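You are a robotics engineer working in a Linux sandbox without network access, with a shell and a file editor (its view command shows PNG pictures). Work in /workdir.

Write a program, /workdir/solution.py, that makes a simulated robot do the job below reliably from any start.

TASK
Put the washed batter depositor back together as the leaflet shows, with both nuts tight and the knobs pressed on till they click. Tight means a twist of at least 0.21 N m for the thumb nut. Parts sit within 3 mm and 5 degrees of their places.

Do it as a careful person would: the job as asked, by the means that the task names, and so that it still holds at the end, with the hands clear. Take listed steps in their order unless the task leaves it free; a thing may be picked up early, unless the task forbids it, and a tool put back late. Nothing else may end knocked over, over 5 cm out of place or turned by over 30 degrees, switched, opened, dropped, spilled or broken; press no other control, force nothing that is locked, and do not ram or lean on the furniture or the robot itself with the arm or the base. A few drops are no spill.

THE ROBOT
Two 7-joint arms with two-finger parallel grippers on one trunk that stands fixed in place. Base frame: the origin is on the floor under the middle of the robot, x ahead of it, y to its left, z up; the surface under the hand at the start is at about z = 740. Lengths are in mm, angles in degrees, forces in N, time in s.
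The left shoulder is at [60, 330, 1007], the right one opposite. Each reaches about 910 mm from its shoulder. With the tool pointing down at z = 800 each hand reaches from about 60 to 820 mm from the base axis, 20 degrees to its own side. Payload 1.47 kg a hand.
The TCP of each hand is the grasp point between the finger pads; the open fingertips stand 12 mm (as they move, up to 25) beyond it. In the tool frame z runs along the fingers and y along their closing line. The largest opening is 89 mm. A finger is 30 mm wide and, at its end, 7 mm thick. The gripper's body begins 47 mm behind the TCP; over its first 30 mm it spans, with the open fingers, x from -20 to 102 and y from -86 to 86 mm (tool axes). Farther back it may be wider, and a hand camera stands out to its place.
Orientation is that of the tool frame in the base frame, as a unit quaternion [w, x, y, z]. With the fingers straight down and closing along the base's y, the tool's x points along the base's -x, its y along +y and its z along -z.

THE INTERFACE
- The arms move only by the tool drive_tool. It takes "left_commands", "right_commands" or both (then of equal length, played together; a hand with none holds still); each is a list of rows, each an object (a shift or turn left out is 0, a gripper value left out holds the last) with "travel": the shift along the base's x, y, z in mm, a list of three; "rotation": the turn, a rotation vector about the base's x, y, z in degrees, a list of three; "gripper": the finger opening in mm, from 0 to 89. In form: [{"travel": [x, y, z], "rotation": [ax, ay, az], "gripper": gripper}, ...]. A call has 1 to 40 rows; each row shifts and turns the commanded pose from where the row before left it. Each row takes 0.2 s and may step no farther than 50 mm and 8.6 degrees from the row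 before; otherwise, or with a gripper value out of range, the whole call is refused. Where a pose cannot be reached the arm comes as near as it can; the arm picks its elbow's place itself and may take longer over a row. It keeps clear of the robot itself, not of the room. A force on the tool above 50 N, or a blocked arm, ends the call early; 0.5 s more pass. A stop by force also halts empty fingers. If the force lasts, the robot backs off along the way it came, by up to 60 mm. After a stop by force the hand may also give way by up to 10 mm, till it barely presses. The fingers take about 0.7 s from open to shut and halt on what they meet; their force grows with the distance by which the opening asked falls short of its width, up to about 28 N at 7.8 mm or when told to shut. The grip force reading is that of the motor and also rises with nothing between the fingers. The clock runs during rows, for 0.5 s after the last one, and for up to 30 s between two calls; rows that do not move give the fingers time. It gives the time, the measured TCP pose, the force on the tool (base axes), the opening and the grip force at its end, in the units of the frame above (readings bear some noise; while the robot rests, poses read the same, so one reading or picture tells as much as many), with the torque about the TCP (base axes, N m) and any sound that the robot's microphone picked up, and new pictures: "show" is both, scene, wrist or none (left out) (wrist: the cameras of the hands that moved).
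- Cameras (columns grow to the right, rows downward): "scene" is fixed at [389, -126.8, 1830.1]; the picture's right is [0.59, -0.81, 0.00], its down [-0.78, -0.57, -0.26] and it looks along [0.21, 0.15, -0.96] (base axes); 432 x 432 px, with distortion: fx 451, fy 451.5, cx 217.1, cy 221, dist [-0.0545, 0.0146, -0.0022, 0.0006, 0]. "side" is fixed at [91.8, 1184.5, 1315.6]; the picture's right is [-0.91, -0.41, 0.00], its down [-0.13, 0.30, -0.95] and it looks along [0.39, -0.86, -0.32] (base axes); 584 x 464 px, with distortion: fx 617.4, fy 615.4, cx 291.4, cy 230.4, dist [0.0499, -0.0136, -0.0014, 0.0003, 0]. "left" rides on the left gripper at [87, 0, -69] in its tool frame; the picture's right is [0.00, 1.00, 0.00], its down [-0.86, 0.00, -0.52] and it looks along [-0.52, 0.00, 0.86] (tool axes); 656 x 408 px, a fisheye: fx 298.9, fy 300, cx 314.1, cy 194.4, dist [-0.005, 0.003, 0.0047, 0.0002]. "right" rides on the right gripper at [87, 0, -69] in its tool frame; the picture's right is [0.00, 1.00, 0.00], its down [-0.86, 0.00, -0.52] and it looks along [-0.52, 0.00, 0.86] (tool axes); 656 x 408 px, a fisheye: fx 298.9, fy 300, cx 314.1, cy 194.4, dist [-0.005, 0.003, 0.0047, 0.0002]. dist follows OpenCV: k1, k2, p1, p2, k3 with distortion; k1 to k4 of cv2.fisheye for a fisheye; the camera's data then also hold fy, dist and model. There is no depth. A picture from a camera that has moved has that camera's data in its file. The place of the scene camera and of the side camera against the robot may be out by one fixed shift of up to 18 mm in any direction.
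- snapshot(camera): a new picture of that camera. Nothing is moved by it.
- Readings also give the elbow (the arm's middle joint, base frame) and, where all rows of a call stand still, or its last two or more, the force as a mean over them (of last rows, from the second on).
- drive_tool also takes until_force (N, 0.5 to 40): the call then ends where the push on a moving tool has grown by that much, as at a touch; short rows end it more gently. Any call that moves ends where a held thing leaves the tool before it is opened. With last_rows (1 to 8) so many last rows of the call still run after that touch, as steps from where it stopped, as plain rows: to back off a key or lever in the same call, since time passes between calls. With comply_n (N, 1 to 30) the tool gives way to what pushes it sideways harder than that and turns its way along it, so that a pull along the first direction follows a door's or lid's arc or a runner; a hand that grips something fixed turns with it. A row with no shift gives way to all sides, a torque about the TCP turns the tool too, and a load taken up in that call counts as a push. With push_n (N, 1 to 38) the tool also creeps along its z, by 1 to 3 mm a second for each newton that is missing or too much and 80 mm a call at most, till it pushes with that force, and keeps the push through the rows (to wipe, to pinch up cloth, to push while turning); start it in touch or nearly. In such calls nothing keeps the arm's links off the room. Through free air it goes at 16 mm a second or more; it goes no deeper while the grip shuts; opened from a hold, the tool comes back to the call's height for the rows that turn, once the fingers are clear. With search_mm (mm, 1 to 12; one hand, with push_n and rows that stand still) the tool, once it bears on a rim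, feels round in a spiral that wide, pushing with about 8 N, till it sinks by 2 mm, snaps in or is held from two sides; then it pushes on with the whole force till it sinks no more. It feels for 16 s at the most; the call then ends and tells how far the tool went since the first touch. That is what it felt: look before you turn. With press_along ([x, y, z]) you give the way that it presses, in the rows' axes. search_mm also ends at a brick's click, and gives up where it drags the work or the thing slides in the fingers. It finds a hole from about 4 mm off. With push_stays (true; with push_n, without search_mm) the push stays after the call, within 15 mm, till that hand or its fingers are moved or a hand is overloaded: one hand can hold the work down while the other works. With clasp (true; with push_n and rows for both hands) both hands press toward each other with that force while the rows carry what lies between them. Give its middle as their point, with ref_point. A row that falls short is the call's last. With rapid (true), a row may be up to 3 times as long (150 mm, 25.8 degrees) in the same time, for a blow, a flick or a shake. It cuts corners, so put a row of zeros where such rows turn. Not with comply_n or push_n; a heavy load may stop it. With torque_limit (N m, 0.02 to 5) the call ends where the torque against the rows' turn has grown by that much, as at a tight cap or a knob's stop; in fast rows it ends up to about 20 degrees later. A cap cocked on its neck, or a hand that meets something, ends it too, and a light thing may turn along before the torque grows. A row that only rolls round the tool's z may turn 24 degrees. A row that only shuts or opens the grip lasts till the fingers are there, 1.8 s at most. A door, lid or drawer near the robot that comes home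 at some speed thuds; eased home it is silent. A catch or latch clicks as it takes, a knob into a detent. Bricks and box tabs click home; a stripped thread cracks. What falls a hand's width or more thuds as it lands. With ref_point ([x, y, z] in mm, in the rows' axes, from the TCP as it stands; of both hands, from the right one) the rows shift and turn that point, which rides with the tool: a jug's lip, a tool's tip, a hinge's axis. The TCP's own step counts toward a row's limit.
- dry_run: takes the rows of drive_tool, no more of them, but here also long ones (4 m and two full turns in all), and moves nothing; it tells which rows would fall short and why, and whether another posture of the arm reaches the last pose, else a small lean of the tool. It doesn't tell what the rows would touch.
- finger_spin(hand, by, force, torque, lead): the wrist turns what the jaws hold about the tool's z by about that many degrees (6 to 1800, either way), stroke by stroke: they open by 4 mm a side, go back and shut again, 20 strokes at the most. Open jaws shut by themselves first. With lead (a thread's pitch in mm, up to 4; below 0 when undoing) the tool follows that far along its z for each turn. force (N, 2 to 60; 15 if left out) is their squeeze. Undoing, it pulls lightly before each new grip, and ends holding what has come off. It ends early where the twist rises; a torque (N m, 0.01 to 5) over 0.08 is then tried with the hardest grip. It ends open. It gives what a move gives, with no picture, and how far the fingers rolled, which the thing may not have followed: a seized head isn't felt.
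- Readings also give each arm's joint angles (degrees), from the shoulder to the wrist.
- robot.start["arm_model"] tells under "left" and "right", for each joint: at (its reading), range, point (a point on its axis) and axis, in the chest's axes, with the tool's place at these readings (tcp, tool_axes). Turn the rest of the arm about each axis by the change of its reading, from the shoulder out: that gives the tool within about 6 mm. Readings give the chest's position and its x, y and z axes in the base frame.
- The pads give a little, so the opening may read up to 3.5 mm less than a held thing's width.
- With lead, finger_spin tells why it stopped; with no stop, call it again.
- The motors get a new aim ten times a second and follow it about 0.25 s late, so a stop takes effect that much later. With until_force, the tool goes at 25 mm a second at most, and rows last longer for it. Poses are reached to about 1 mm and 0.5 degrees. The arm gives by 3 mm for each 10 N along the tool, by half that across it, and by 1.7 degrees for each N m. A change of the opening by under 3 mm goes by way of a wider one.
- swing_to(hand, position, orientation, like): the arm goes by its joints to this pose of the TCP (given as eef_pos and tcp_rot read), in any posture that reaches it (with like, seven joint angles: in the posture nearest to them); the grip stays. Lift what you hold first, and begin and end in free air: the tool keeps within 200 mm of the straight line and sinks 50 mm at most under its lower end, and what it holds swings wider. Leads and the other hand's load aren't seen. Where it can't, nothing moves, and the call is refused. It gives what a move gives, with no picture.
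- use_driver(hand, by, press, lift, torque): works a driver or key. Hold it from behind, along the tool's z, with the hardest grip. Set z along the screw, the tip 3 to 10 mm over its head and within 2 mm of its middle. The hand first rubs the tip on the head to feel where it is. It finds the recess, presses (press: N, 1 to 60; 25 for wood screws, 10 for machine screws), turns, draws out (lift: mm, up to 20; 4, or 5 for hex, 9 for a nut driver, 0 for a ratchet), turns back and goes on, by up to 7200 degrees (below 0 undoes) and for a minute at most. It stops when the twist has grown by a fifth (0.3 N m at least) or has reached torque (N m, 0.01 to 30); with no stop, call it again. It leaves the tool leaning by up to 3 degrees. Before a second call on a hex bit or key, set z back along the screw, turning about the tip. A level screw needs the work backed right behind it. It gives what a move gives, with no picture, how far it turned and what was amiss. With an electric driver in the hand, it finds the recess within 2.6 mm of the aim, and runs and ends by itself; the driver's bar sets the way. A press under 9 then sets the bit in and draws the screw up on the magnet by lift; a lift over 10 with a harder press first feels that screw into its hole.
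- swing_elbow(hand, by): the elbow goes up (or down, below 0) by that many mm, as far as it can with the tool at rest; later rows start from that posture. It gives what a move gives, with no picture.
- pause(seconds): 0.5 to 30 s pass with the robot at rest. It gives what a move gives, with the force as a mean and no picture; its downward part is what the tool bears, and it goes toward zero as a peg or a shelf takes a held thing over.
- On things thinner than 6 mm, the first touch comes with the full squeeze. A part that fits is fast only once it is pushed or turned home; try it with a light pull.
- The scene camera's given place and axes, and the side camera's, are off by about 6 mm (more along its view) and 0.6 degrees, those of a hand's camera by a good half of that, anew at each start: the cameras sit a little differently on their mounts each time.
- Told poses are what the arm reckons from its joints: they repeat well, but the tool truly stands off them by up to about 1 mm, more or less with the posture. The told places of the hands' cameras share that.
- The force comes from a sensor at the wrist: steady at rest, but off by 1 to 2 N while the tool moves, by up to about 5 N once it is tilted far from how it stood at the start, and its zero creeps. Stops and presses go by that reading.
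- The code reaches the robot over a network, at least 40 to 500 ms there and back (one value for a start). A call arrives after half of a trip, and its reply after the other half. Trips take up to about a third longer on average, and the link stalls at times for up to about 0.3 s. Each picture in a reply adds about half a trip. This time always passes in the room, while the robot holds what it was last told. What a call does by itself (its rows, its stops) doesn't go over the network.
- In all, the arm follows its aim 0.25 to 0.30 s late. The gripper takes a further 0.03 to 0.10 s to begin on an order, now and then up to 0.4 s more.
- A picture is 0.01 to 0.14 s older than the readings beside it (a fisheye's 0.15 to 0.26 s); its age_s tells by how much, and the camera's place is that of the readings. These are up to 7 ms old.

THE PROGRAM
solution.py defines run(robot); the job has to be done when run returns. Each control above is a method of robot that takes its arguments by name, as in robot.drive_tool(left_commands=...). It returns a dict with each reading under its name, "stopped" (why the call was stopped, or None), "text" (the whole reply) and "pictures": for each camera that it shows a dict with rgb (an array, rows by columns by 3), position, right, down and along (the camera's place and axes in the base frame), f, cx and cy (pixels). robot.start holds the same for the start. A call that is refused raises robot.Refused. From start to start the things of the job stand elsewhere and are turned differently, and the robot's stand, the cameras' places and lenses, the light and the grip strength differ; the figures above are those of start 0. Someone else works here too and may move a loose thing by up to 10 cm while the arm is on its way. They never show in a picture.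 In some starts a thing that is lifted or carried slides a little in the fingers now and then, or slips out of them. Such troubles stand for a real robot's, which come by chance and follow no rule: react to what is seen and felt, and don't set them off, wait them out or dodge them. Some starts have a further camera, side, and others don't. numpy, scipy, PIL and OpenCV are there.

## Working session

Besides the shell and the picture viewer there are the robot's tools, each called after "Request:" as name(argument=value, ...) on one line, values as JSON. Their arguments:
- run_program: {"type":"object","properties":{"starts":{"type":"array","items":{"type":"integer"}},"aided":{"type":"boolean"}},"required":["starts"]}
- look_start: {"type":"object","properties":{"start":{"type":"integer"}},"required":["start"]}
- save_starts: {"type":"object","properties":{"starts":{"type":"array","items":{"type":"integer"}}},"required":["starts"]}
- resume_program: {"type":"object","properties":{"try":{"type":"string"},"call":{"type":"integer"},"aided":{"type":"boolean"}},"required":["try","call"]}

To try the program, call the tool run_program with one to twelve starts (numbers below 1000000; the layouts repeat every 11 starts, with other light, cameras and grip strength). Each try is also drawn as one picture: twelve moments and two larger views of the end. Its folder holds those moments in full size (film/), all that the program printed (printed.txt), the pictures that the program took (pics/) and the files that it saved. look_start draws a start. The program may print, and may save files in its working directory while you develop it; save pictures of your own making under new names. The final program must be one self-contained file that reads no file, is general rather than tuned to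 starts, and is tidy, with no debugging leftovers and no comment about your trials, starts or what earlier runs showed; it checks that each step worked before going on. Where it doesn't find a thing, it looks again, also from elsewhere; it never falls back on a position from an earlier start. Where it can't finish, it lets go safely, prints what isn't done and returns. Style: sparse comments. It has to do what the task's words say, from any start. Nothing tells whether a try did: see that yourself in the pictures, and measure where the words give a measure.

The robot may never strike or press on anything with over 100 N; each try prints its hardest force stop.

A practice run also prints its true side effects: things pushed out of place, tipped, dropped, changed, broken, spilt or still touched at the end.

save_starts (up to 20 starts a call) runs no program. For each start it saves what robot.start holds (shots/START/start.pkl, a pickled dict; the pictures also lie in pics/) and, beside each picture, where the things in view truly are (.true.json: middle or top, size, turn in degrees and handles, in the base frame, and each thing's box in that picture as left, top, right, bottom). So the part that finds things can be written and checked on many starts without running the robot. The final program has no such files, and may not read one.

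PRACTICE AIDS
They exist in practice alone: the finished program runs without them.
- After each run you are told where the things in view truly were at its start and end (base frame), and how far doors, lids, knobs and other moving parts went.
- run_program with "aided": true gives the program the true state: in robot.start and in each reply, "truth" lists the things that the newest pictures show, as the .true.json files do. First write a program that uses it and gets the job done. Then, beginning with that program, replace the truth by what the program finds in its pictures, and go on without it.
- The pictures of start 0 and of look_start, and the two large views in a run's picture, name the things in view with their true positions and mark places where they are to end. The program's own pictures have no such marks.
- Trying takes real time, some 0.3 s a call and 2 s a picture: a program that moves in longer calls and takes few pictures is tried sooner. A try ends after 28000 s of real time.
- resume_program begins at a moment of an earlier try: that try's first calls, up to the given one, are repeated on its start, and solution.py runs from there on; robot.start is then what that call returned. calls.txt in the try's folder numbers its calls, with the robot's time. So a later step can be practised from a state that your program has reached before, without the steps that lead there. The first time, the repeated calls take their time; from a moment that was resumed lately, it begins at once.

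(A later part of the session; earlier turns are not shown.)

```bash
cd /workdir && cat src/b_vision.py src/c_arm.py
```

```text
# ---------------------------------------------------------------- seeing

def ramp(value, low, high):
    return np.clip((value - low) / (high - low), 0, 1)


def sample(image, uv, how=cv2.INTER_LINEAR):
    flat = np.float32(uv).reshape(-1, 1, 2)
    out = [cv2.remap(image, flat[i:i + 30000], None, how) for i in range(0, len(flat), 30000)]
    return np.concatenate(out).reshape(uv.shape[:-1] + image.shape[2:])


class View:
    """One picture of a hand's camera, with its colours sorted."""

    def __init__(self, picture, width, fix=np.eye(4)):
        u, _, vt = np.linalg.svd(np.column_stack([picture[k] for k in ('right', 'down', 'along')]))
        self.told = pose(picture['position'], u @ vt)
        self.tool = self.told @ np.linalg.inv(CAMERA_MOUNT)
        self.focal = np.array([picture['f'], picture.get('fy', picture['f'])])
        self.centre = np.array([picture['cx'], picture['cy']])
        self.dist, self.width, self.plain = picture['dist'], width, None
        self.mount(fix)
        self.sort_colours(picture['rgb'])
        self.mask_hand()

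    def mount(self, fix):
        self.camera = self.told @ fix
        self.eye = self.camera[:3, 3]

    def project(self, points):
        q = (points - self.eye) @ self.camera[:3, :3]
        r = np.hypot(q[..., 0], q[..., 1]) + 1e-9
        t = np.minimum(np.arctan2(r, q[..., 2]), 1.5)
        k, t2 = self.dist, t * t
        bent = t * (1 + t2 * (k[0] + t2 * (k[1] + t2 * (k[2] + t2 * k[3]))))
        return q[..., :2] * (bent / r)[..., None] * self.focal + self.centre

    def rays(self):
        """The directions, near enough, in which every second pixel looks."""
        q = (np.dstack(np.indices(self.clear.shape)[::-1, ::2, ::2]) + 0.5 - self.centre) / self.focal
        t = np.linalg.norm(q, axis=2, keepdims=True)
        return np.dstack([unit(q) * np.sin(t), np.cos(t)]) @ self.camera[:3, :3].T

    def pixel(self, point):
        """The size in mm of a pixel at this point."""
        return np.linalg.norm(point - self.eye) / self.focal[0]

    def sort_colours(self, rgb):
        image = cv2.GaussianBlur(np.float32(rgb), (0, 0), 0.7)
        few = image[::4, ::4].reshape(-1, 3)
        blue = few[(few[:, 2] > 1.25 * few[:, 0]) & (few[:, 2] > 1.08 * few[:, 1]) & (few[:, 2] > 25)]
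        mat = np.median(blue, 0) if len(blue) > 200 else np.array([80.0, 105.0, 135.0])
        self.image = np.float32(image / mat * [0.6, 0.78, 1.0])
        r, g, b = np.moveaxis(self.image + 0.02, 2, 0)
        red = ramp(1 - g / r, 0.3, 0.5) * ramp(1 - b / r, 0.2, 0.4) * ramp(r, 0.2, 0.3)
        yellow = ramp(1 - b / g, 0.3, 0.5) * ramp(r / g, 0.9, 1.05) * (1 - red) * ramp(r, 0.15, 0.25)
        teal = ramp(1 - r / g, 0.3, 0.48) * ramp(g / b, 0.78, 0.88) * ramp(g, 0.08, 0.13)
        grey = ramp(r / b, 0.7, 0.9) * (1 - red) * (1 - yellow)
        maps = dict(red=red, yellow=yellow, teal=teal, white=grey * ramp(r, 0.55, 0.9), metal=grey * ramp(r, 0.5, 0.75),
                    dark=ramp(r, 0.5, 0.3) * ramp(r / b, 0.65, 0.85) * (1 - red),
                    mat=ramp(r / b, 0.86, 0.76) * ramp(g / b, 0.95, 0.88) * (1 - teal) * ramp(b, 0.2, 0.3))
        self.maps = {name: np.uint8(share * 255) for name, share in maps.items()}

    def mask_hand(self):
        rows, cols = np.indices(self.image.shape[:2])
        clear = np.uint8(np.hypot(cols - self.centre[0], rows - self.centre[1]) < 1.04 * self.focal[0])
        clear[:3], clear[-3:] = 0, 0
        fingers, body = gripper_boxes(self.width)
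        for box in fingers + body[:1]:
            outline = cv2.convexHull(np.int32(self.project(apply(self.tool, skin(box, 12)))))
            cv2.fillConvexPoly(clear, outline, 0)
        self.clear = cv2.erode(clear, np.ones((5, 5), np.uint8))

    def shows(self, points):
        return sample(self.clear, self.project(points)) > 0

    def has(self, colour, points):
        uv = self.project(points)
        return sample(self.maps[colour], uv) / 255 * sample(self.clear, uv)

    def edges(self, points, normals, reach, colour=None):
        """Pixels and normals of the points, how far out the nearest edges lie, and which were found."""
        uv = self.project(points)
        along = unit(self.project(points + 0.1 * np.cross(normals, unit(points - self.eye))) - uv)
        n = np.column_stack([along[:, 1], -along[:, 0]])
        n *= np.sign(((self.project(points + 0.1 * normals) - uv) * n).sum(1))[:, None]
        s = np.arange(-np.ceil(reach) - 2, np.ceil(reach) + 2.1, 0.5)
        at = (uv[:, None, None] + s[:, None, None] * n[:, None, None]
              + np.arange(-1, 2)[:, None] * along[:, None, None])
        profile = sample(self.image, at, cv2.INTER_CUBIC).mean(2)
        change = np.linalg.norm(profile[:, 5:-3] - profile[:, 3:-5], axis=2)
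        if colour:
            share = sample(self.maps[colour], at).mean(2) / 255
            change = np.sqrt(change) * np.maximum(share[:, 1:-7] - share[:, 7:-1], 0)
        peak = np.ones(change.shape, bool)
        peak[:, 1:] &= change[:, 1:] >= change[:, :-1]
        peak[:, :-1] &= change[:, :-1] >= change[:, 1:]
        k = np.argmax(change * peak * np.exp(-0.5 * (s[4:-4] / reach) ** 2), axis=1)
        each = np.arange(len(k))
        window = profile[each[:, None], k[:, None] + np.arange(9)]
        step = window[:, 0] - window[:, -1]
        mix = ((window - window[:, -1:]) * step[:, None]).sum(2) / ((step ** 2).sum(1)[:, None] + 1e-9)
        off = s[k] + 0.5 * (np.clip(mix, 0, 1).sum(1) - 0.5)
        found = (change[each, k] > (0.08 if colour else 0.04)) & (np.linalg.norm(step, axis=1) > 0.08)
        return uv, n, off, found


SLIDE = np.eye(6)[:2]
SLIDE_AND_TURN = np.eye(6)[[0, 1, 5]]
FREE = np.eye(6)[:5]


def fit(shape, T, views, moves=SLIDE, reaches=(4, 2, 1, 0.7), stiff=0.02):
    """Moves the pose till the outline lies on the pictures' edges. Gives it and the share that does."""
    total, match = np.zeros(len(moves)), 0.0
    for reach in reaches:
        middle = apply(T, shape.middle)
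        rows, offs, seen = [], [], 0
        for view in views:
            points, normals = shape.outline(T, view.eye, 90 + int(shape.radius))
            shown = view.shows(points)
            seen += max(shown.sum(), 0.5 * len(points))
            if shown.sum() < 8:
                continue
            points, normals, size = points[shown], normals[shown], view.pixel(middle)
            uv, n, off, found = view.edges(points, normals, max(1.5, reach / size), shape.colour)
            speed = moves[:, None, :3] + np.cross(np.radians(moves[:, None, 3:]), points - middle)
            slope = ((view.project(points + 0.05 * speed) - uv) * n).sum(2).T / 0.05
            scale = max(0.6, reach / size / 3)
            rows.append(slope[found] / scale)
            offs.append(off[found] / scale)
        if not rows:
            return T, 0.0
        A, off, x = np.vstack(rows), np.concatenate(offs), np.zeros(len(moves))
        for _ in range(5):
            # blur makes a coloured thing look a little smaller
            b = off - (np.clip(np.median(off - A @ x), -1.7, 0) if shape.colour and len(off) else 0)
            w = 1 / (1 + (b - A @ x) ** 2)
            x = np.linalg.solve((A.T * w) @ A + np.eye(len(x)) * stiff, (A.T * w) @ b - stiff * total)
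        total += x
        twist = x @ moves
        T = pose(middle + twist[:3], spin(twist[3:])) @ pose(-middle) @ T
        match = (abs(b - A @ x) < 1.3).sum() / seen
    return T, match


def search(view, shape, rest, zone, least=0.4):
    """Places where the shape, lying as in the pose rest, shows in its colour: (score, pose), best first."""
    hits, tile = [], 60.0
    ticks = np.arange(-tile / 2, tile / 2, 2.5 if shape.radius < 50 else 4.0)
    grid = block(ticks, ticks, [0.0])
    probes = apply(rest, shape.middle + 0.8 * (shape.points[::7] - shape.middle))
    tiles = block(np.arange(zone[0], zone[1], tile) + tile / 2, np.arange(zone[2], zone[3], tile) + tile / 2, [0.0])
    coarse = block(ticks[1::4], ticks[1::4], [0.0])
    worth = view.has(shape.colour, tiles[:, None, None] + coarse[:, None] + probes).mean(2).max(1) > 0.25
    for centre in tiles[worth]:
        size = view.pixel(centre + rest[:3, 3])
        if size > 0.09 * shape.radius + 0.7:
            continue
        points, normals = shape.outline(pose(centre) @ rest, view.eye, 36 + int(shape.radius / 3))
        margin = max(1.8 + shape.radius / 60, 1.4 * size)
        inner, outer = points - margin * normals, points + margin * normals
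        near = grid[view.has(shape.colour, grid[:, None] + inner[::5]).mean(1) > 0.75 * least]
        if len(near):
            weight = np.exp(8 * (normals @ normals.T - 1)).sum(1) ** -0.7
            shown = view.shows(near[:, None] + inner) & view.shows(near[:, None] + outer)
            edge = view.has(shape.colour, near[:, None] + inner) * (1 - view.has(shape.colour, near[:, None] + outer))
            score = (edge * shown) @ weight / np.maximum(shown @ weight, 0.7 * weight.sum())
            hits += [(s, centre + p) for s, p in zip(score, near) if s > least]
    best = []
    for s, p in sorted(hits, key=lambda hit: -hit[0]):
        if all(np.linalg.norm(p - q) > 15 for _, q in best):
            best.append((s, p))
    return [(s, pose(p) @ rest) for s, p in best]


def search_flat(view, shape, level, barred):
    """Likely poses of a flat part that lies at this level under the camera, from the edges in a straightened picture."""
    ticks = np.arange(-330, 330, 2.0)
    plane = block(ticks, ticks, [0.0]).reshape(len(ticks), -1, 3) + [*view.eye[:2], level + shape.height]
    uv = view.project(plane)
    top = cv2.GaussianBlur(sample(view.image, uv), (0, 0), 0.8)
    usable = cv2.erode(sample(view.clear, uv) * ~barred(plane), np.ones((5, 5), np.uint8))
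    gx, gy = np.gradient(top, axis=(0, 1))
    slopes = [np.linalg.norm(gx * np.cos(a) + gy * np.sin(a), axis=2) for a in np.arange(12) * np.pi / 12]
    edges = [np.pad(cv2.dilate(np.uint16(40 * ramp(slopes[k] - 2 * slopes[k - 6], 0.004, 0.025)) * usable, np.ones((2, 2))), 80)
             for k in range(12)]
    hits = []
    for yaw in range(0, 180, 3):
        T = pose(turn=spin(UP * yaw))
        points, normals = shape.face.outline(T, UP * 1e4, 70)
        ways = np.rint(np.arctan2(normals[:, 1], normals[:, 0]) * 12 / np.pi).astype(int) % 12
        score = sum(edges[k][i:i + len(ticks), j:j + len(ticks)] for (i, j), k in zip(np.rint(points[:, :2] / 2).astype(int) + 80, ways))
        k = np.unravel_index(score.argmax(), score.shape)
        hits.append((score[k] / 40 / len(points), pose(plane[k] - UP * shape.height) @ T))
    best = []
    for score, T in sorted(hits, key=lambda hit: -hit[0]):
        if score > 0.3 and all(np.linalg.norm((T - other)[:3, 3]) > 12 for other in best):
            best.append(T)
    return best[:4]


def mount_fix(x):
    return pose(x[:3], spin(x[3:6]))


def camera_shift(finger_views):
    """A first guess of the camera's place on the hand, from where the dark fingers show."""
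    shifts = block(np.arange(-7.5, 7.6, 0.75), np.arange(-7.5, 7.6, 0.75), np.arange(-18, 18.1, 1.0))
    score = np.zeros(len(shifts))
    for view in finger_views:
        view.mount(np.eye(4))
        points, normals = finger_edges(view.width)
        points, normals = apply(view.tool, points[::2]), normals[::2] @ view.tool[:3, :3].T
        moved = points - (shifts @ view.told[:3, :3].T)[:, None]
        inner, outer = (sample(view.maps['mat'], view.project(moved + d * normals)) / 255 for d in (-0.8, 0.8))
        score += (outer * (1 - inner)).sum(1)
    return shifts[np.argmax(score)]


def calibrate(frame, frame_views, finger_views):
    """How the camera sits on the hand and where the frame stands for this arm, and the share of edges that agree."""
    def placed(x):
        return pose(frame[:3, 3] + x[7:10], spin(UP * x[10]) @ frame[:3, :3])

    def sightings(x, reach, finger_reach):
        found = []
        for view in finger_views:
            view.mount(mount_fix(x))
            points, normals = finger_edges(view.width)
            points, normals = apply(view.tool, points), normals @ view.tool[:3, :3].T
            uv, n, off, ok = view.edges(points, normals, finger_reach)
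            found.append((view, None, points[ok], (uv + off[:, None] * n)[ok], n[ok]))
        for i, view in enumerate(frame_views if reach else ()):
            view.mount(mount_fix(x))
            T = pose(x[11 + 3 * i:14 + 3 * i]) @ placed(x)
            points, normals = FRAME_EDGES.outline(T, view.eye, 420)
            uv, n, off, ok = view.edges(points, normals, reach)
            local = apply(np.linalg.inv(T), points)
            ok &= view.shows(points) & (np.hypot(local[:, 0], abs(local[:, 1]) - STUD) > 9)
            found.append((view, i, local[ok], (uv + off[:, None] * n)[ok], n[ok]))
        return found

    def errors(x, found):
        out, fix, T = [], mount_fix(x), placed(x)
        for view, i, points, uv, n in found:
            view.mount(fix)
            points = points if i is None else apply(T, points) + x[11 + 3 * i:14 + 3 * i]
            out.append(((view.project(points) - uv) * n).sum(1) + (x[6] if i is None else 0))
        return np.concatenate(out)

    x = np.zeros(11 + 3 * len(frame_views))
    x[:3] = camera_shift(finger_views)
    for reach, finger_reach in ((0, 4), (10, 4), (6, 4), (4, 3), (3, 3), (2, 2), (2, 2)):
        found, soft = sightings(x, reach, finger_reach), max(0.4, (reach or finger_reach) / 5)
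        prior = np.r_[[0.02] * 3, [0.2 if reach else 100] * 3, 2, 0.01, 0.01, 5, 0.01, [3] * (len(x) - 11)]

        e, step = errors(x, found), np.zeros(len(x))
        A = np.column_stack([(errors(x + d, found) - e) / 0.01 for d in np.eye(len(x)) * 0.01])
        for _ in range(12):
            w = 1 / (1 + ((e + A @ step) / soft) ** 2)
            step = -np.linalg.solve((A.T * w) @ A + np.diag(prior ** 2), (A.T * w) @ e + prior ** 2 * x)
        x = x + step
    agree = np.mean(abs(errors(x, found)) < 0.7)
    for view in frame_views + finger_views:
        view.mount(mount_fix(x))
        view.mask_hand()
    return mount_fix(x), placed(x), agree


# ---------------------------------------------------------------- moving

REACH = 645.5
REST_JOINTS = (0, -10, 0, 110, 0, 85, 0)


class Arm:
    """One arm: its kinematics, its moves and its camera."""

    def __init__(self, job, side):
        self.job, self.robot, self.side = job, job.robot, side
        self.sign = 1 if side == 'left' else -1
        model, chest = job.robot.start['arm_model'][side], np.array(job.robot.start['chest position'])
        self.zero, self.limits = np.array(model['at']), np.array(model['range'])
        self.pivots, self.axes = np.array(model['point']) + chest, unit(np.array(model['axis']))
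        self.home = pose(np.array(model['tcp']) + chest, np.array(model['tool_axes']).T)
        self.shoulder = self.pivots[0]
        self.rest = pose((480, self.sign * 330, 1060), tool_axes(0, 0))
        self.fix, self.frame, self.opening, self.parked, self.clicked = np.eye(4), None, 89.0, False, False
        self.elbow_limit = self.sign * self.reading('elbow')[1]

    def reading(self, name):
        return np.array(self.job.last[f'{self.side}_{name}'], float)

    @property
    def other(self):
        return self.job.arms[self.sign < 0]

    @property
    def tool(self):
        return pose(self.reading('eef_pos'), Rotation.from_quat(np.roll(self.reading('tcp_rot'), -1)).as_matrix())

    @property
    def width(self):
        return float(self.reading('width'))

    def forward(self, joints):
        T, pivots, axes = np.eye(4), [], []
        for pivot, axis, R in zip(self.pivots, self.axes, spin(self.axes * (joints - self.zero)[:, None])):
            pivots.append(apply(T, pivot))
            axes.append(T[:3, :3] @ axis)
            T = T @ pose(pivot - R @ pivot, R)
        return T @ self.home, np.array(pivots), np.array(axes)

    def solve(self, joints, goal, swivel=0.0):
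        """The joints nearest to these for a pose, the elbow swung by swivel, and the joints' places."""
        for i in range(5):
            T, pivots, axes = self.forward(joints)
            miss = np.r_[(goal - T)[:3, 3] / 1000, np.radians(turn_of(goal[:3, :3] @ T[:3, :3].T))]
            if i and np.linalg.norm(miss) < 5e-4:
                return joints, pivots
            J = np.vstack([np.cross(axes, (T[:3, 3] - pivots) / 1000).T, axes.T])
            joints = joints + np.degrees(J.T @ np.linalg.solve(J @ J.T + 1e-5 * np.eye(6), miss))
            if swivel and not i:
                null = np.linalg.svd(J)[2][-1]
                moved = self.swivel(self.forward(joints + null)[1]) - self.swivel(self.forward(joints)[1])
                joints = joints + null * np.clip(swivel / moved, -12, 12)
        return None, None

    def swivel(self, pivots):
        """How far the elbow is swung from its highest place toward the robot's middle."""
        line, elbow = unit(pivots[5] - pivots[0]), pivots[3] - pivots[0]
        up = unit(UP - line[2] * line)
        return -self.sign * np.degrees(np.arctan2(elbow @ np.cross(up, line), elbow @ up))

    def reaches(self, tools):
        """For an array of tool poses: the wrist's distance, its bearing and the places of wrist and elbow."""
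        z = tools[..., :3, 2]
        flange = tools[..., :3, 3] - 247 * z - self.shoulder
        wrist = flange - 76 * unit(flange - (flange * z).sum(-1, keepdims=True) * z)
        far, line = np.linalg.norm(wrist, axis=-1), unit(wrist)
        along = np.clip((far ** 2 + 298 ** 2 - 351 ** 2) / (2 * far), -298, 298)[..., None]
        elbow = line * along + unit(UP - line[..., 2:] * line) * np.sqrt(298 ** 2 - along ** 2)
        return far, np.degrees(np.arctan2(flange[..., 1], flange[..., 0])), wrist + self.shoulder, elbow + self.shoulder

    def drawn_in(self, T):
        """The pose, moved toward the shoulder if it is out of reach."""
        beyond = self.reaches(T)[0] - REACH
        return pose(unit((self.shoulder - T[:3, 3]) * [1, 1, 0]) * 1.1 * beyond) @ T if beyond > 0 else T

    def sweep(self, keys, step=40.0):
        """Tool poses, one for each row, from the first key through the others."""
        poses, roll = [], self.sign * self.reading('joint angles')[6]
        for a, b in zip(keys, keys[1:]):
            ends = []
            for T, guess in ((a, roll), (b, 0.0)):
                psi, tilt = tool_angles(T)
                near = self.reaches(T)[1] + guess
                ends.append(np.r_[T[:3, 3], near + wrap(psi - near), tilt, turn_of(tool_axes(psi, tilt).T @ T[:3, :3])])
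            change, roll = ends[1] - ends[0], ends[1][3] - self.reaches(b)[1]
            size = max(np.linalg.norm(change[:3]) / step, (np.hypot(*change[3:5]) + np.linalg.norm(change[5:])) / 8)
            pace = np.minimum(1, np.minimum(np.arange(int(size) + 2), np.arange(int(size) + 2)[::-1]) + 0.5)
            for u in np.cumsum(pace) / pace.sum():
                x = ends[0] + change * u
                poses.append(self.drawn_in(pose(x[:3], tool_axes(x[3], x[4]) @ spin(x[5:]))))
            poses.append(poses[-1])
        return poses

    def can(self, poses):
        """Whether the joints allow these poses one after the other, with the elbow kept up."""
        joints = self.reading('joint angles')
        pivots = self.forward(joints)[1]
        for T in poses:
            joints, pivots = self.solve(joints, T, np.clip(10 - self.swivel(pivots), -8, 8) * (abs(joints[1]) > 22))
            if joints is None or self.strained(joints):
                return False
        return True

    def drive(self, rows, **options):
        self.parked = False
        self.job.last = self.robot.drive_tool(**{self.side + '_commands': rows}, **options)
        self.clicked |= any(word in self.job.last['text'] for word in ('snap', 'click'))
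        if self.job.load and 'left the tool' in (self.job.last['stopped'] or ''):
            raise Trouble('it slipped from the fingers')
        return self.job.last['stopped']

    def run(self, poses, **options):
        """Plays poses as rows from where the tool stands. Tells why it stopped early, if it did."""
        chain = [self.tool] + list(poses)
        rows = [dict(travel=(b - a)[:3, 3].tolist(), rotation=turn_of(b[:3, :3] @ a[:3, :3].T).tolist())
                for a, b in zip(chain, chain[1:])]
        for i in range(0, len(rows), 40):
            if self.drive(rows[i:i + 40], **options):
                return self.job.last['stopped']

    def shift(self, by, step=25.0, **options):
        n = int(np.ceil(np.linalg.norm(by) / step + 1e-6))
        for i in range(0, n, 40):
            if self.drive([dict(travel=(np.array(by) / n).tolist())] * min(40, n - i), **options):
                return self.job.last['stopped']

    def rise(self, by, step=15.0, **options):
        T = self.tool
        return self.run([self.drawn_in(raised(T, h)) for h in np.linspace(0, by, 2 + int(abs(by) / step))[1:]], **options)

    def settle(self, goal, within=0.3):
        """Nudges the tool till it reads as the goal."""
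        force = self.reading('wrist_force')
        for i in range(9):
            T, slack = self.tool, within + 0.06 * i
            shift, turn = (goal - T)[:3, 3], turn_of(goal[:3, :3] @ T[:3, :3].T)
            if np.linalg.norm(shift * [1, 1, 0.4]) < slack and np.linalg.norm(turn) < 0.7 * slack:
                return
            if np.linalg.norm(shift) > 15 or np.linalg.norm(turn) > 5:
                raise Trouble('the arm fell short')
            stopped = self.drive([dict(travel=shift.tolist(), rotation=turn.tolist()), {}])
            if stopped or np.linalg.norm(self.reading('wrist_force') - force) > 8:
                raise Trouble('the hand met something')

    def grip(self, opening):
        self.opening = float(np.clip(opening, 0, 89))
        self.drive([dict(gripper=self.opening)])

    def look(self):
        self.drive([{}, {}], show='wrist')
        return View(self.job.last['pictures'][self.side], self.width, self.fix)

    def swing_to(self, joints):
        """Takes the posture nearest to these joints, with the tool ending where it stands. Tells whether it could."""
        try:
            self.job.last = self.robot.swing_to(hand=self.side, position=self.reading('eef_pos').tolist(),
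                                                orientation=self.reading('tcp_rot').tolist(), like=list(map(float, joints)))
        except self.robot.Refused:
            return False
        return True

    def swing(self, aim=10.0):
        """Swings the elbow to just inside its highest place, without winding the shoulder up."""
        for _ in range(4):
            joints = self.reading('joint angles')
            goal, pivots, _ = self.forward(joints)
            start, bearing = self.swivel(pivots), self.reaches(goal)[1]
            if abs(aim - start) < 5:
                return
            for share in np.minimum(np.arange(1, 15) / 10, 1):
                after, places = self.solve(joints, goal, start + share * np.clip(aim - start, -22, 22) - self.swivel(pivots))
                if after is None or self.strained(after) or abs(after[0] - bearing) > max(75, abs(joints[0] - bearing)):
                    break
                joints, pivots = after, places
            if abs(self.swivel(pivots) - start) < 2:
                return
            if not self.swing_to(joints):
                self.job.last = self.robot.swing_elbow(hand=self.side, by=100)
                return

    def strained(self, joints):
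        return (abs(joints - self.limits.mean(1)) > np.ptp(self.limits, axis=1) / 2 - 3).any()

    def glide(self, goal, step=40.0):
        if np.abs(self.tool - goal).max() > 1.5 or np.abs(self.tool - goal)[:3, :3].max() > 0.03:
            if self.run(self.sweep([self.tool, goal], step)):
                raise Trouble(self.job.last['stopped'])

    def follow(self, poses):
        """Plays poses as rows, and stops on the way to swing the elbow up where it strays."""
        stuck = False
        while len(poses):
            joints, n = self.reading('joint angles'), 0
            limit = max(self.elbow_limit, self.sign * self.reading('elbow')[1]) + 6
            for T in poses:
                joints, pivots = self.solve(joints, T)
                if joints is None or self.strained(joints) or self.sign * pivots[3, 1] > limit:
                    break
                if n > 1 and not -30 < self.swivel(pivots) < 50:
                    break
                n += 1
            if n == 0 and stuck:
                raise Trouble('the arm cannot go that way')
            if n and self.run(poses[:n]):
                raise Trouble(self.job.last['stopped'])
            poses, stuck = poses[n:], n == 0
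            swivel = self.swivel(self.forward(self.reading('joint angles'))[1])
            if len(poses) or not -12 < swivel < 32 or self.sign * self.reading('elbow')[1] > self.elbow_limit:
                self.swing(30 if stuck and swivel > 4 else 10)
```

```bash
cd /workdir && cat src/d_room.py
```

```text
# ---------------------------------------------------------------- the room

CORNER, CELL, CELLS = np.array([120.0, -860.0]), 2.0, (520, 860)


def disc(diameter):
    return cv2.getStructuringElement(cv2.MORPH_ELLIPSE, (2 * int(diameter / 2) + 1,) * 2)


def cell_of(points):
    ij = np.rint((np.asarray(points)[..., :2] - CORNER) / CELL).astype(int)
    return np.clip(ij[..., 0], 0, CELLS[0] - 1), np.clip(ij[..., 1], 0, CELLS[1] - 1)


def footprint(points):
    return cv2.convexHull(np.int32(np.column_stack(cell_of(points)[::-1])))


def under(points, grow):
    """The cells under these points and round them."""
    mask = cv2.fillConvexPoly(np.zeros(CELLS, np.uint8), footprint(points), 1)
    return cv2.dilate(mask, disc(2 * grow / CELL)) > 0


def zone_round(point, reach):
    return point[0] - reach, point[0] + reach, point[1] - reach, point[1] + reach


def postures(kind, step):
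    """The leans and bearings in which a part may lie, upright first."""
    return [(lean, bearing) for lean in (0,) + SPECS[kind].leans for bearing in range(0, 360, step if lean % 180 else 360)]


class Part:
    def __init__(self, kind, T, score=0.0, slot=None):
        self.kind, self.shape, self.spec = kind, SHAPES[kind], SPECS[kind]
        self.T, self.score, self.slot, self.misses, self.relays = T, score, slot, 0, 0

    @property
    def at(self):
        return apply(self.T, self.shape.middle)

    @property
    def points(self):
        return apply(self.T, self.shape.all_points)

    @property
    def fallen(self):
        return self.kind not in FLAT and lean_of(self.T) > 25

    @property
    def form(self):
        """The shape by which its pose is measured."""
        return ALL_ROUND.get(self.kind, self.shape) if self.fallen else self.shape.face

    @property
    def moves(self):
        """The ways in which its pose on the table is open."""
        if self.kind in FLAT:
            return SLIDE_AND_TURN
        if not 25 < lean_of(self.T) < 155:
            return SLIDE
        return np.vstack([SLIDE_AND_TURN, np.r_[0, 0, 0, unit(np.cross(UP, self.T[:3, 2]))]])

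    def examine(self, views):
        """Tries every way in which it may lie, for a part whose colour shows much the same in all. Gives the best and its match."""
        fits, ray = [], self.at - views[0].eye
        for lean, bearing in postures(self.kind, 30):
            rest = self.shape.resting(self.points[:, 2].min(), lean, bearing)
            at = self.at + ray * (apply(rest, self.shape.middle) - self.at)[2] / ray[2]
            T, match = fit(ALL_ROUND[self.kind], pose(at * [1, 1, 0]) @ rest, views, SLIDE_AND_TURN if lean % 180 else SLIDE, stiff=0.05)
            fits.append((T, match - 0.1 * (lean > 0) * views[0].pixel(at)))
        return max(fits, key=lambda f: f[1])

    def gone(self, view):
        """Whether the view plainly shows the mat where the part should be."""
        size = view.pixel(self.at)
        if size > 0.06 * self.shape.radius + 0.8 or not view.shows(self.at[None])[0]:
            return False
        points, normals = self.shape.outline(self.T, view.eye, 40)
        probes = points - (2.0 if self.kind == 'barrel' else 3.0) * normals
        return view.has('mat', probes).mean() > 0.62 and view.has(self.shape.colour, probes).mean() < 0.2

    def distance(self, other):
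        return np.linalg.norm((self.at - other.at)[:2])

    def clashes(self, other):
        room = 0.72 * (min(self.shape.radius, 40) + min(other.shape.radius, 40))
        return self.shape.colour == other.shape.colour and self.distance(other) < room

    def like(self, other):
        return self.kind == other.kind and (self.kind in FASTENERS or self.T[:3, 2] @ other.T[:3, 2] > 0.7)


class Room:
    """What stands on the table. Space is free where the mat has been seen through it."""
    LEVELS = np.array([3.0, 18.0, 33.0, 48.0])

    def __init__(self, frame):
        xs, ys = (CORNER[i] + 0.5 * CELL + np.arange(0, CELLS[i], 2) * CELL for i in (0, 1))
        self.voxels = np.stack(np.meshgrid(xs, ys, TABLE + self.LEVELS, indexing='ij'), -1).astype(np.float32)
        self.mat, self.seen = np.zeros((2,) + self.voxels.shape[:3], np.int16)
        self.frame, self.parts, self.toppled = frame, [], {'nozzle'}
        self.rails = np.zeros(CELLS, bool)

    def carve(self, view):
        uv = view.project(self.voxels)
        shown = sample(view.clear, uv) > 0
        self.seen += shown
        self.mat += shown & (sample(view.maps['mat'], uv) > 150)

    def vacate(self, part):
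        if part.kind not in FLAT and part.points[:, 2].min() < TABLE + 4:
            self.mat[(under(part.points, 3) & ~self.beyond)[::2, ::2]] += 2

    def chart(self):
        """Works out the heights of the fixtures and of what lies beyond the mat."""
        solid = np.uint8((self.mat < 2) & ((self.mat < 1) | (self.seen > 3))).repeat(2, 0).repeat(2, 1)
        foot = cv2.morphologyEx(solid[..., 0], cv2.MORPH_OPEN, disc(20))
        labels = cv2.connectedComponents(foot)[1]
        self.beyond = (labels > 0) & np.isin(labels, np.r_[labels[0], labels[-1], labels[:, 0], labels[:, -1]])
        self.fixture = foot > 0
        inside = np.nonzero((~self.beyond[70:330]).mean(0) > 0.5)[0]
        self.sides = CORNER[1] + CELL * inside[[0, -1]]
        beyond = np.uint8(self.beyond)
        near = cv2.dilate(beyond, np.ones((71, 71), np.uint8)) > 0
        low = np.float32((solid * (self.LEVELS + 12)).max(2) * (~near | (solid[..., 0] > 0)))
        for part in self.loose():
            if part.kind not in FLAT:
                low[under(part.points, 3)] = 0
        low[self.rails] = np.minimum(low[self.rails], REST_TOP)
        low[under(apply(self.frame, FRAME_TOPS[0]), 12)] = 0
        low = cv2.morphologyEx(cv2.morphologyEx(low, cv2.MORPH_CLOSE, disc(3)), cv2.MORPH_OPEN, disc(5))
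        broad = cv2.dilate(cv2.morphologyEx(beyond, cv2.MORPH_OPEN, np.ones((91, 91), np.uint8)), disc(25)) > 0
        leaning = np.minimum(12 + 2.1 * CELL * cv2.distanceTransform(beyond, cv2.DIST_L2, 5), 280)
        self.ground = np.where(self.beyond, np.where(broad, leaning, 240), low)
        self.ground[:, :inside[0]] = self.ground[:, inside[-1]:] = 330
        self.ground[:70] = 0

    def tops(self, parts):
        tops = np.full(CELLS, TABLE, np.float32)
        solids = [apply(self.frame, solid) for solid in FRAME_EDGES.solids] + [apply(p.T, solid) for p in parts for solid in p.shape.bulk]
        for points in sorted(solids, key=lambda points: points[:, 2].max()):
            cv2.fillConvexPoly(tops, footprint(points), points[:, 2].max())
        return tops

    def heights(self, without=None, parts=None):
        """The height of the top of things over each cell."""
        ground = np.float32(self.ground + TABLE)
        if without and without.slot is None and without.kind in FLAT:
            ground[under(without.points, 45) & ~self.beyond] = TABLE
        elif without and without.slot is None:
            ground[under(without.points, 8) & ~self.fixture] = TABLE
        return np.maximum(ground, self.tops([p for p in parts or self.parts if p is not without]))

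    def suited(self, view, kind):
        """For a white part, the view without the pale things that it would not stand out against."""
        if SHAPES[kind].colour != 'white':
            return view
        if view.plain is None:
            tops = np.where(self.beyond, 1, (self.ground - 10) * self.fixture) + TABLE
            tops = np.maximum(tops, self.tops([p for p in self.parts if p.kind in FLAT or p.slot is not None]))
            rays, pale = view.rays(), False
            rays = rays / np.maximum(-rays[..., 2:], 0.05)
            for z in np.arange(TABLE + 0.5, min(tops.max(), view.eye[2]), 6):
                pale = pale | (tops[cell_of(view.eye + rays * (view.eye[2] - z))] > z)
            view.plain = copy(view)
            view.plain.clear = view.clear * cv2.resize(cv2.erode(np.uint8(~pale), disc(3)), view.clear.shape[::-1])
        return view.plain

    def hidden(self, point, eye):
        """Whether the depositor stands between the eye and a point."""
        top = max([SHELF] + [p.spec.seat + p.shape.height for p in self.parts if p.slot is not None])
        line = apply(np.linalg.inv(self.frame), np.linspace(point, eye, 80))
        return ((abs(line[:, 0]) < 31) & (abs(line[:, 1]) < 139) & (line[:, 2] < top + 3)).any()

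    def loose(self, kind=None):
        return [p for p in self.parts if p.slot is None and kind in (None, p.kind)]

    def open_slots(self, kind):
        return [s for s in SPECS[kind].slots if not any(p.kind == kind and p.slot == s for p in self.parts)]

    def missing(self, kind):
        return len(self.open_slots(kind)) > sum(p.misses < 2 for p in self.loose(kind))

    def spot(self, view, kind, level, zone, aloft=False):
        """The round parts of a kind that the view shows on the mat, or aloft on something at this level."""
        shape, rests = SHAPES[kind], postures(kind, 15)[:None if kind in self.toppled else 1]

        def possible(at):
            barred = self.fixture if shape.colour == 'white' else self.beyond
            return aloft or not (barred[cell_of(at)] or self.hidden(at, view.eye))

        view = view if aloft else self.suited(view, kind)
        hits = [(score, T) for lean, bearing in rests
                for score, T in search(view, shape, shape.resting(level, lean, bearing), zone, 0.42 if lean else 0.5)
                if possible(apply(T, shape.middle))]
        tried = []
        for score, T in sorted(hits, key=lambda hit: -hit[0]):
            part = Part(kind, T)
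            if sum(part.clashes(p) and part.like(p) for p in tried) < 3:
                part.T, match = fit(shape, T, [view], part.moves, stiff=0.1 if part.fallen else 0.02)
                if kind == 'barrel' and part.fallen:
                    part.T, glass = fit(part.form, part.T, [view], SLIDE_AND_TURN, (2, 1), 0.1)
                    body = apply(part.T, block((-7, 0, 7), (-7, 0, 7), (10, 18, 26)))
                    match = 0.5 * match + 0.8 * glass + 0.3 * (view.shows(body) - view.has('mat', body)).mean()
                part.score = score + match - 0.1 * view.pixel(part.at) - 0.12 * part.fallen
                tried.append(part)
        return [part for part in tried if part.score > 1.1]

    def weigh(self, part, views):
        """Refines a find with the nearest views that show it, and rates it by how well they all agree."""
        views = [view for view in views if view.shows(part.points[::9]).mean() > 0.8 and not self.hidden(part.at, view.eye)]
        views = [self.suited(view, part.kind) for view in sorted(views, key=lambda view: view.pixel(part.at))[:4]]
        if views and part.kind in FASTENERS and part.kind in self.toppled:
            part.T, match = part.examine(views[:2])
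            part.score = 0.5 * part.score + match
        elif len(views) > 1:
            part.T, match = fit(part.form if part.fallen else part.shape, part.T, views, part.moves, (5, 2.5, 1), 0.1)
            part.score = 0.5 * part.score + match

    def merge(self, found, views):
        """Takes in what was found, and drops what the views show not to be there."""
        for part in self.loose():
            if any(view.pixel(part.at) < 1.2 and view.shows(part.at[None])[0] for view in views):
                part.score = min(part.score, 1.3)
        fresh, kept = [], []
        for part in sorted(found, key=lambda p: -p.score):
            if sum(part.clashes(p) and part.like(p) for p in fresh) < 3:
                self.weigh(part, views)
                fresh.append(part)
        for part in sorted(self.loose() + fresh, key=lambda p: -p.score):
            rival = next((p for p in kept if p.clashes(part)), None)
            if rival:
                rival.misses, rival.relays = max(rival.misses, part.misses), max(rival.relays, part.relays)
            elif not any(part.gone(view) for view in views):
                if part.score > 1.25 or sum(p.kind == part.kind for p in kept) < len(self.open_slots(part.kind)):
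                    kept.append(part)
        self.parts = [p for p in self.parts if p.slot is not None] + kept

    def notice(self, views, zone=ZONE):
        """Brings the list of loose round parts up to date from views that show the same state."""
        level, kinds = self.frame[2, 3], [k for k in SPECS if k not in FLAT and self.open_slots(k)]
        self.merge([p for view in views for kind in kinds for p in self.spot(view, kind, level, zone)], views)
        kinds = [k for k in kinds if self.missing(k) and k not in self.toppled]
        if kinds:
            self.toppled.update(kinds)
            self.merge([p for view in views for kind in kinds for p in self.spot(view, kind, level, zone)], views)
        self.chart()

    def in_slot(self, kind, seat, views):
        """The pose of the part that the views show at a seat or not far above it, or None."""
        shape, moves, found = IN_PLACE.get(kind, SHAPES[kind].face), np.eye(6)[:3] * [[0.3], [0.3], [1]], []
        for height in np.arange(0, min(SPECS[kind].entry, 30) + 5, 4):
            T, match = fit(shape, raised(seat, height), views, moves, (3, 1.5, 0.7), stiff=1.0)
            colour = max(view.has(SHAPES[kind].colour, apply(T, BARE[kind])).mean() for view in views)
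            found.append((match + 0.3 * colour - 0.004 * height, match, colour, T))
        _, match, colour, T = max(found, key=lambda f: f[0])
        log('  in slot', kind, (T - seat)[:3, 3], match, colour)
        return T if match > 0.45 and colour > 0.42 and np.linalg.norm((T - seat)[:2, 3]) < 3 else None

    def notice_aloft(self, kind, views):
        """Seeks parts that have fallen onto the depositor or into their places."""
        for slot in self.open_slots(kind):
            seat = self.frame @ pose((0, slot, SPECS[kind].seat))
            T = self.in_slot(kind, seat, views)
            if T is not None:
                home = abs((T - seat)[2, 3]) < 2.5 and kind not in FASTENERS
                part = Part(kind, seat, slot=slot) if home else Part(kind, T, 2.0)
                part.misses = max([p.misses for p in self.loose(kind) if p.clashes(part)], default=0)
                self.parts = [p for p in self.parts if p.kind != kind or not p.clashes(part)] + [part]
        if kind in FLAT or not self.missing(kind):
            return
        fitted, found = [p for p in self.parts if p.slot is not None], []
        for level in [SHELF] + [p.spec.seat + p.shape.height for p in fitted if p.kind in FLAT]:
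            for view in views:
                for part in self.spot(view, kind, self.frame[2, 3] + level, zone_round(self.frame[:3, 3], 150), True):
                    x, y, _ = apply(np.linalg.inv(self.frame), part.at)
                    if abs(x) < 30 and abs(y) < 138 and part.score > 1.4 and not any(part.clashes(p) for p in fitted):
                        found.append(part)
        self.merge(found, views)

    def notice_flat(self, kind, views, levels=(REST_TOP,)):
        """Seeks the plate or the bar, lying at one of these heights above the mat."""
        shape, found = SHAPES[kind], []
        barred = self.beyond | under(apply(self.frame, FRAME_TOPS[1]), 0)
        for view in views:
            for level in levels:
                for T in search_flat(view, shape, self.frame[2, 3] + level, lambda points: barred[cell_of(points)]):
                    T, match = fit(shape.face, T, [view], SLIDE_AND_TURN, (6, 3, 1.5, 1))
                    inside = apply(T, BARE[kind])
                    shade = sample(view.image, view.project(inside))[:, 0]
                    own = (shade < 0.62) == (kind == 'bar')
                    if view.has('mat', inside).mean() < 0.2 and own.mean() > 0.8 and not barred[cell_of(T[:3, 3])]:
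                        found.append(Part(kind, T, match - shade.std() / shade.mean()))
        found = sorted(found, key=lambda p: -p.score)[:8]
        for part in found:
            near = sorted(views, key=lambda view: view.pixel(part.at) - view.shows(part.points).mean())[:3]
            part.T, match = fit(shape.face, part.T, near, SLIDE_AND_TURN, (4, 2, 1))
            part.score = (part.score + match) / 2
        log('flat', [(round(p.score, 2), p.at, turn_of(p.T[:3, :3])[2].round(1)) for p in sorted(found, key=lambda p: -p.score)[:8]])
        best = max(found, key=lambda p: p.score, default=None)
        if best and best.score > 0.5:
            best.score += 1
            best.misses = max([p.misses for p in self.loose(kind) if p.clashes(best)], default=0)
            self.parts = [p for p in self.parts if p.kind != kind or not p.clashes(best) and p.misses] + [best]
            self.rails |= under(best.points, 20)
            self.chart()
```

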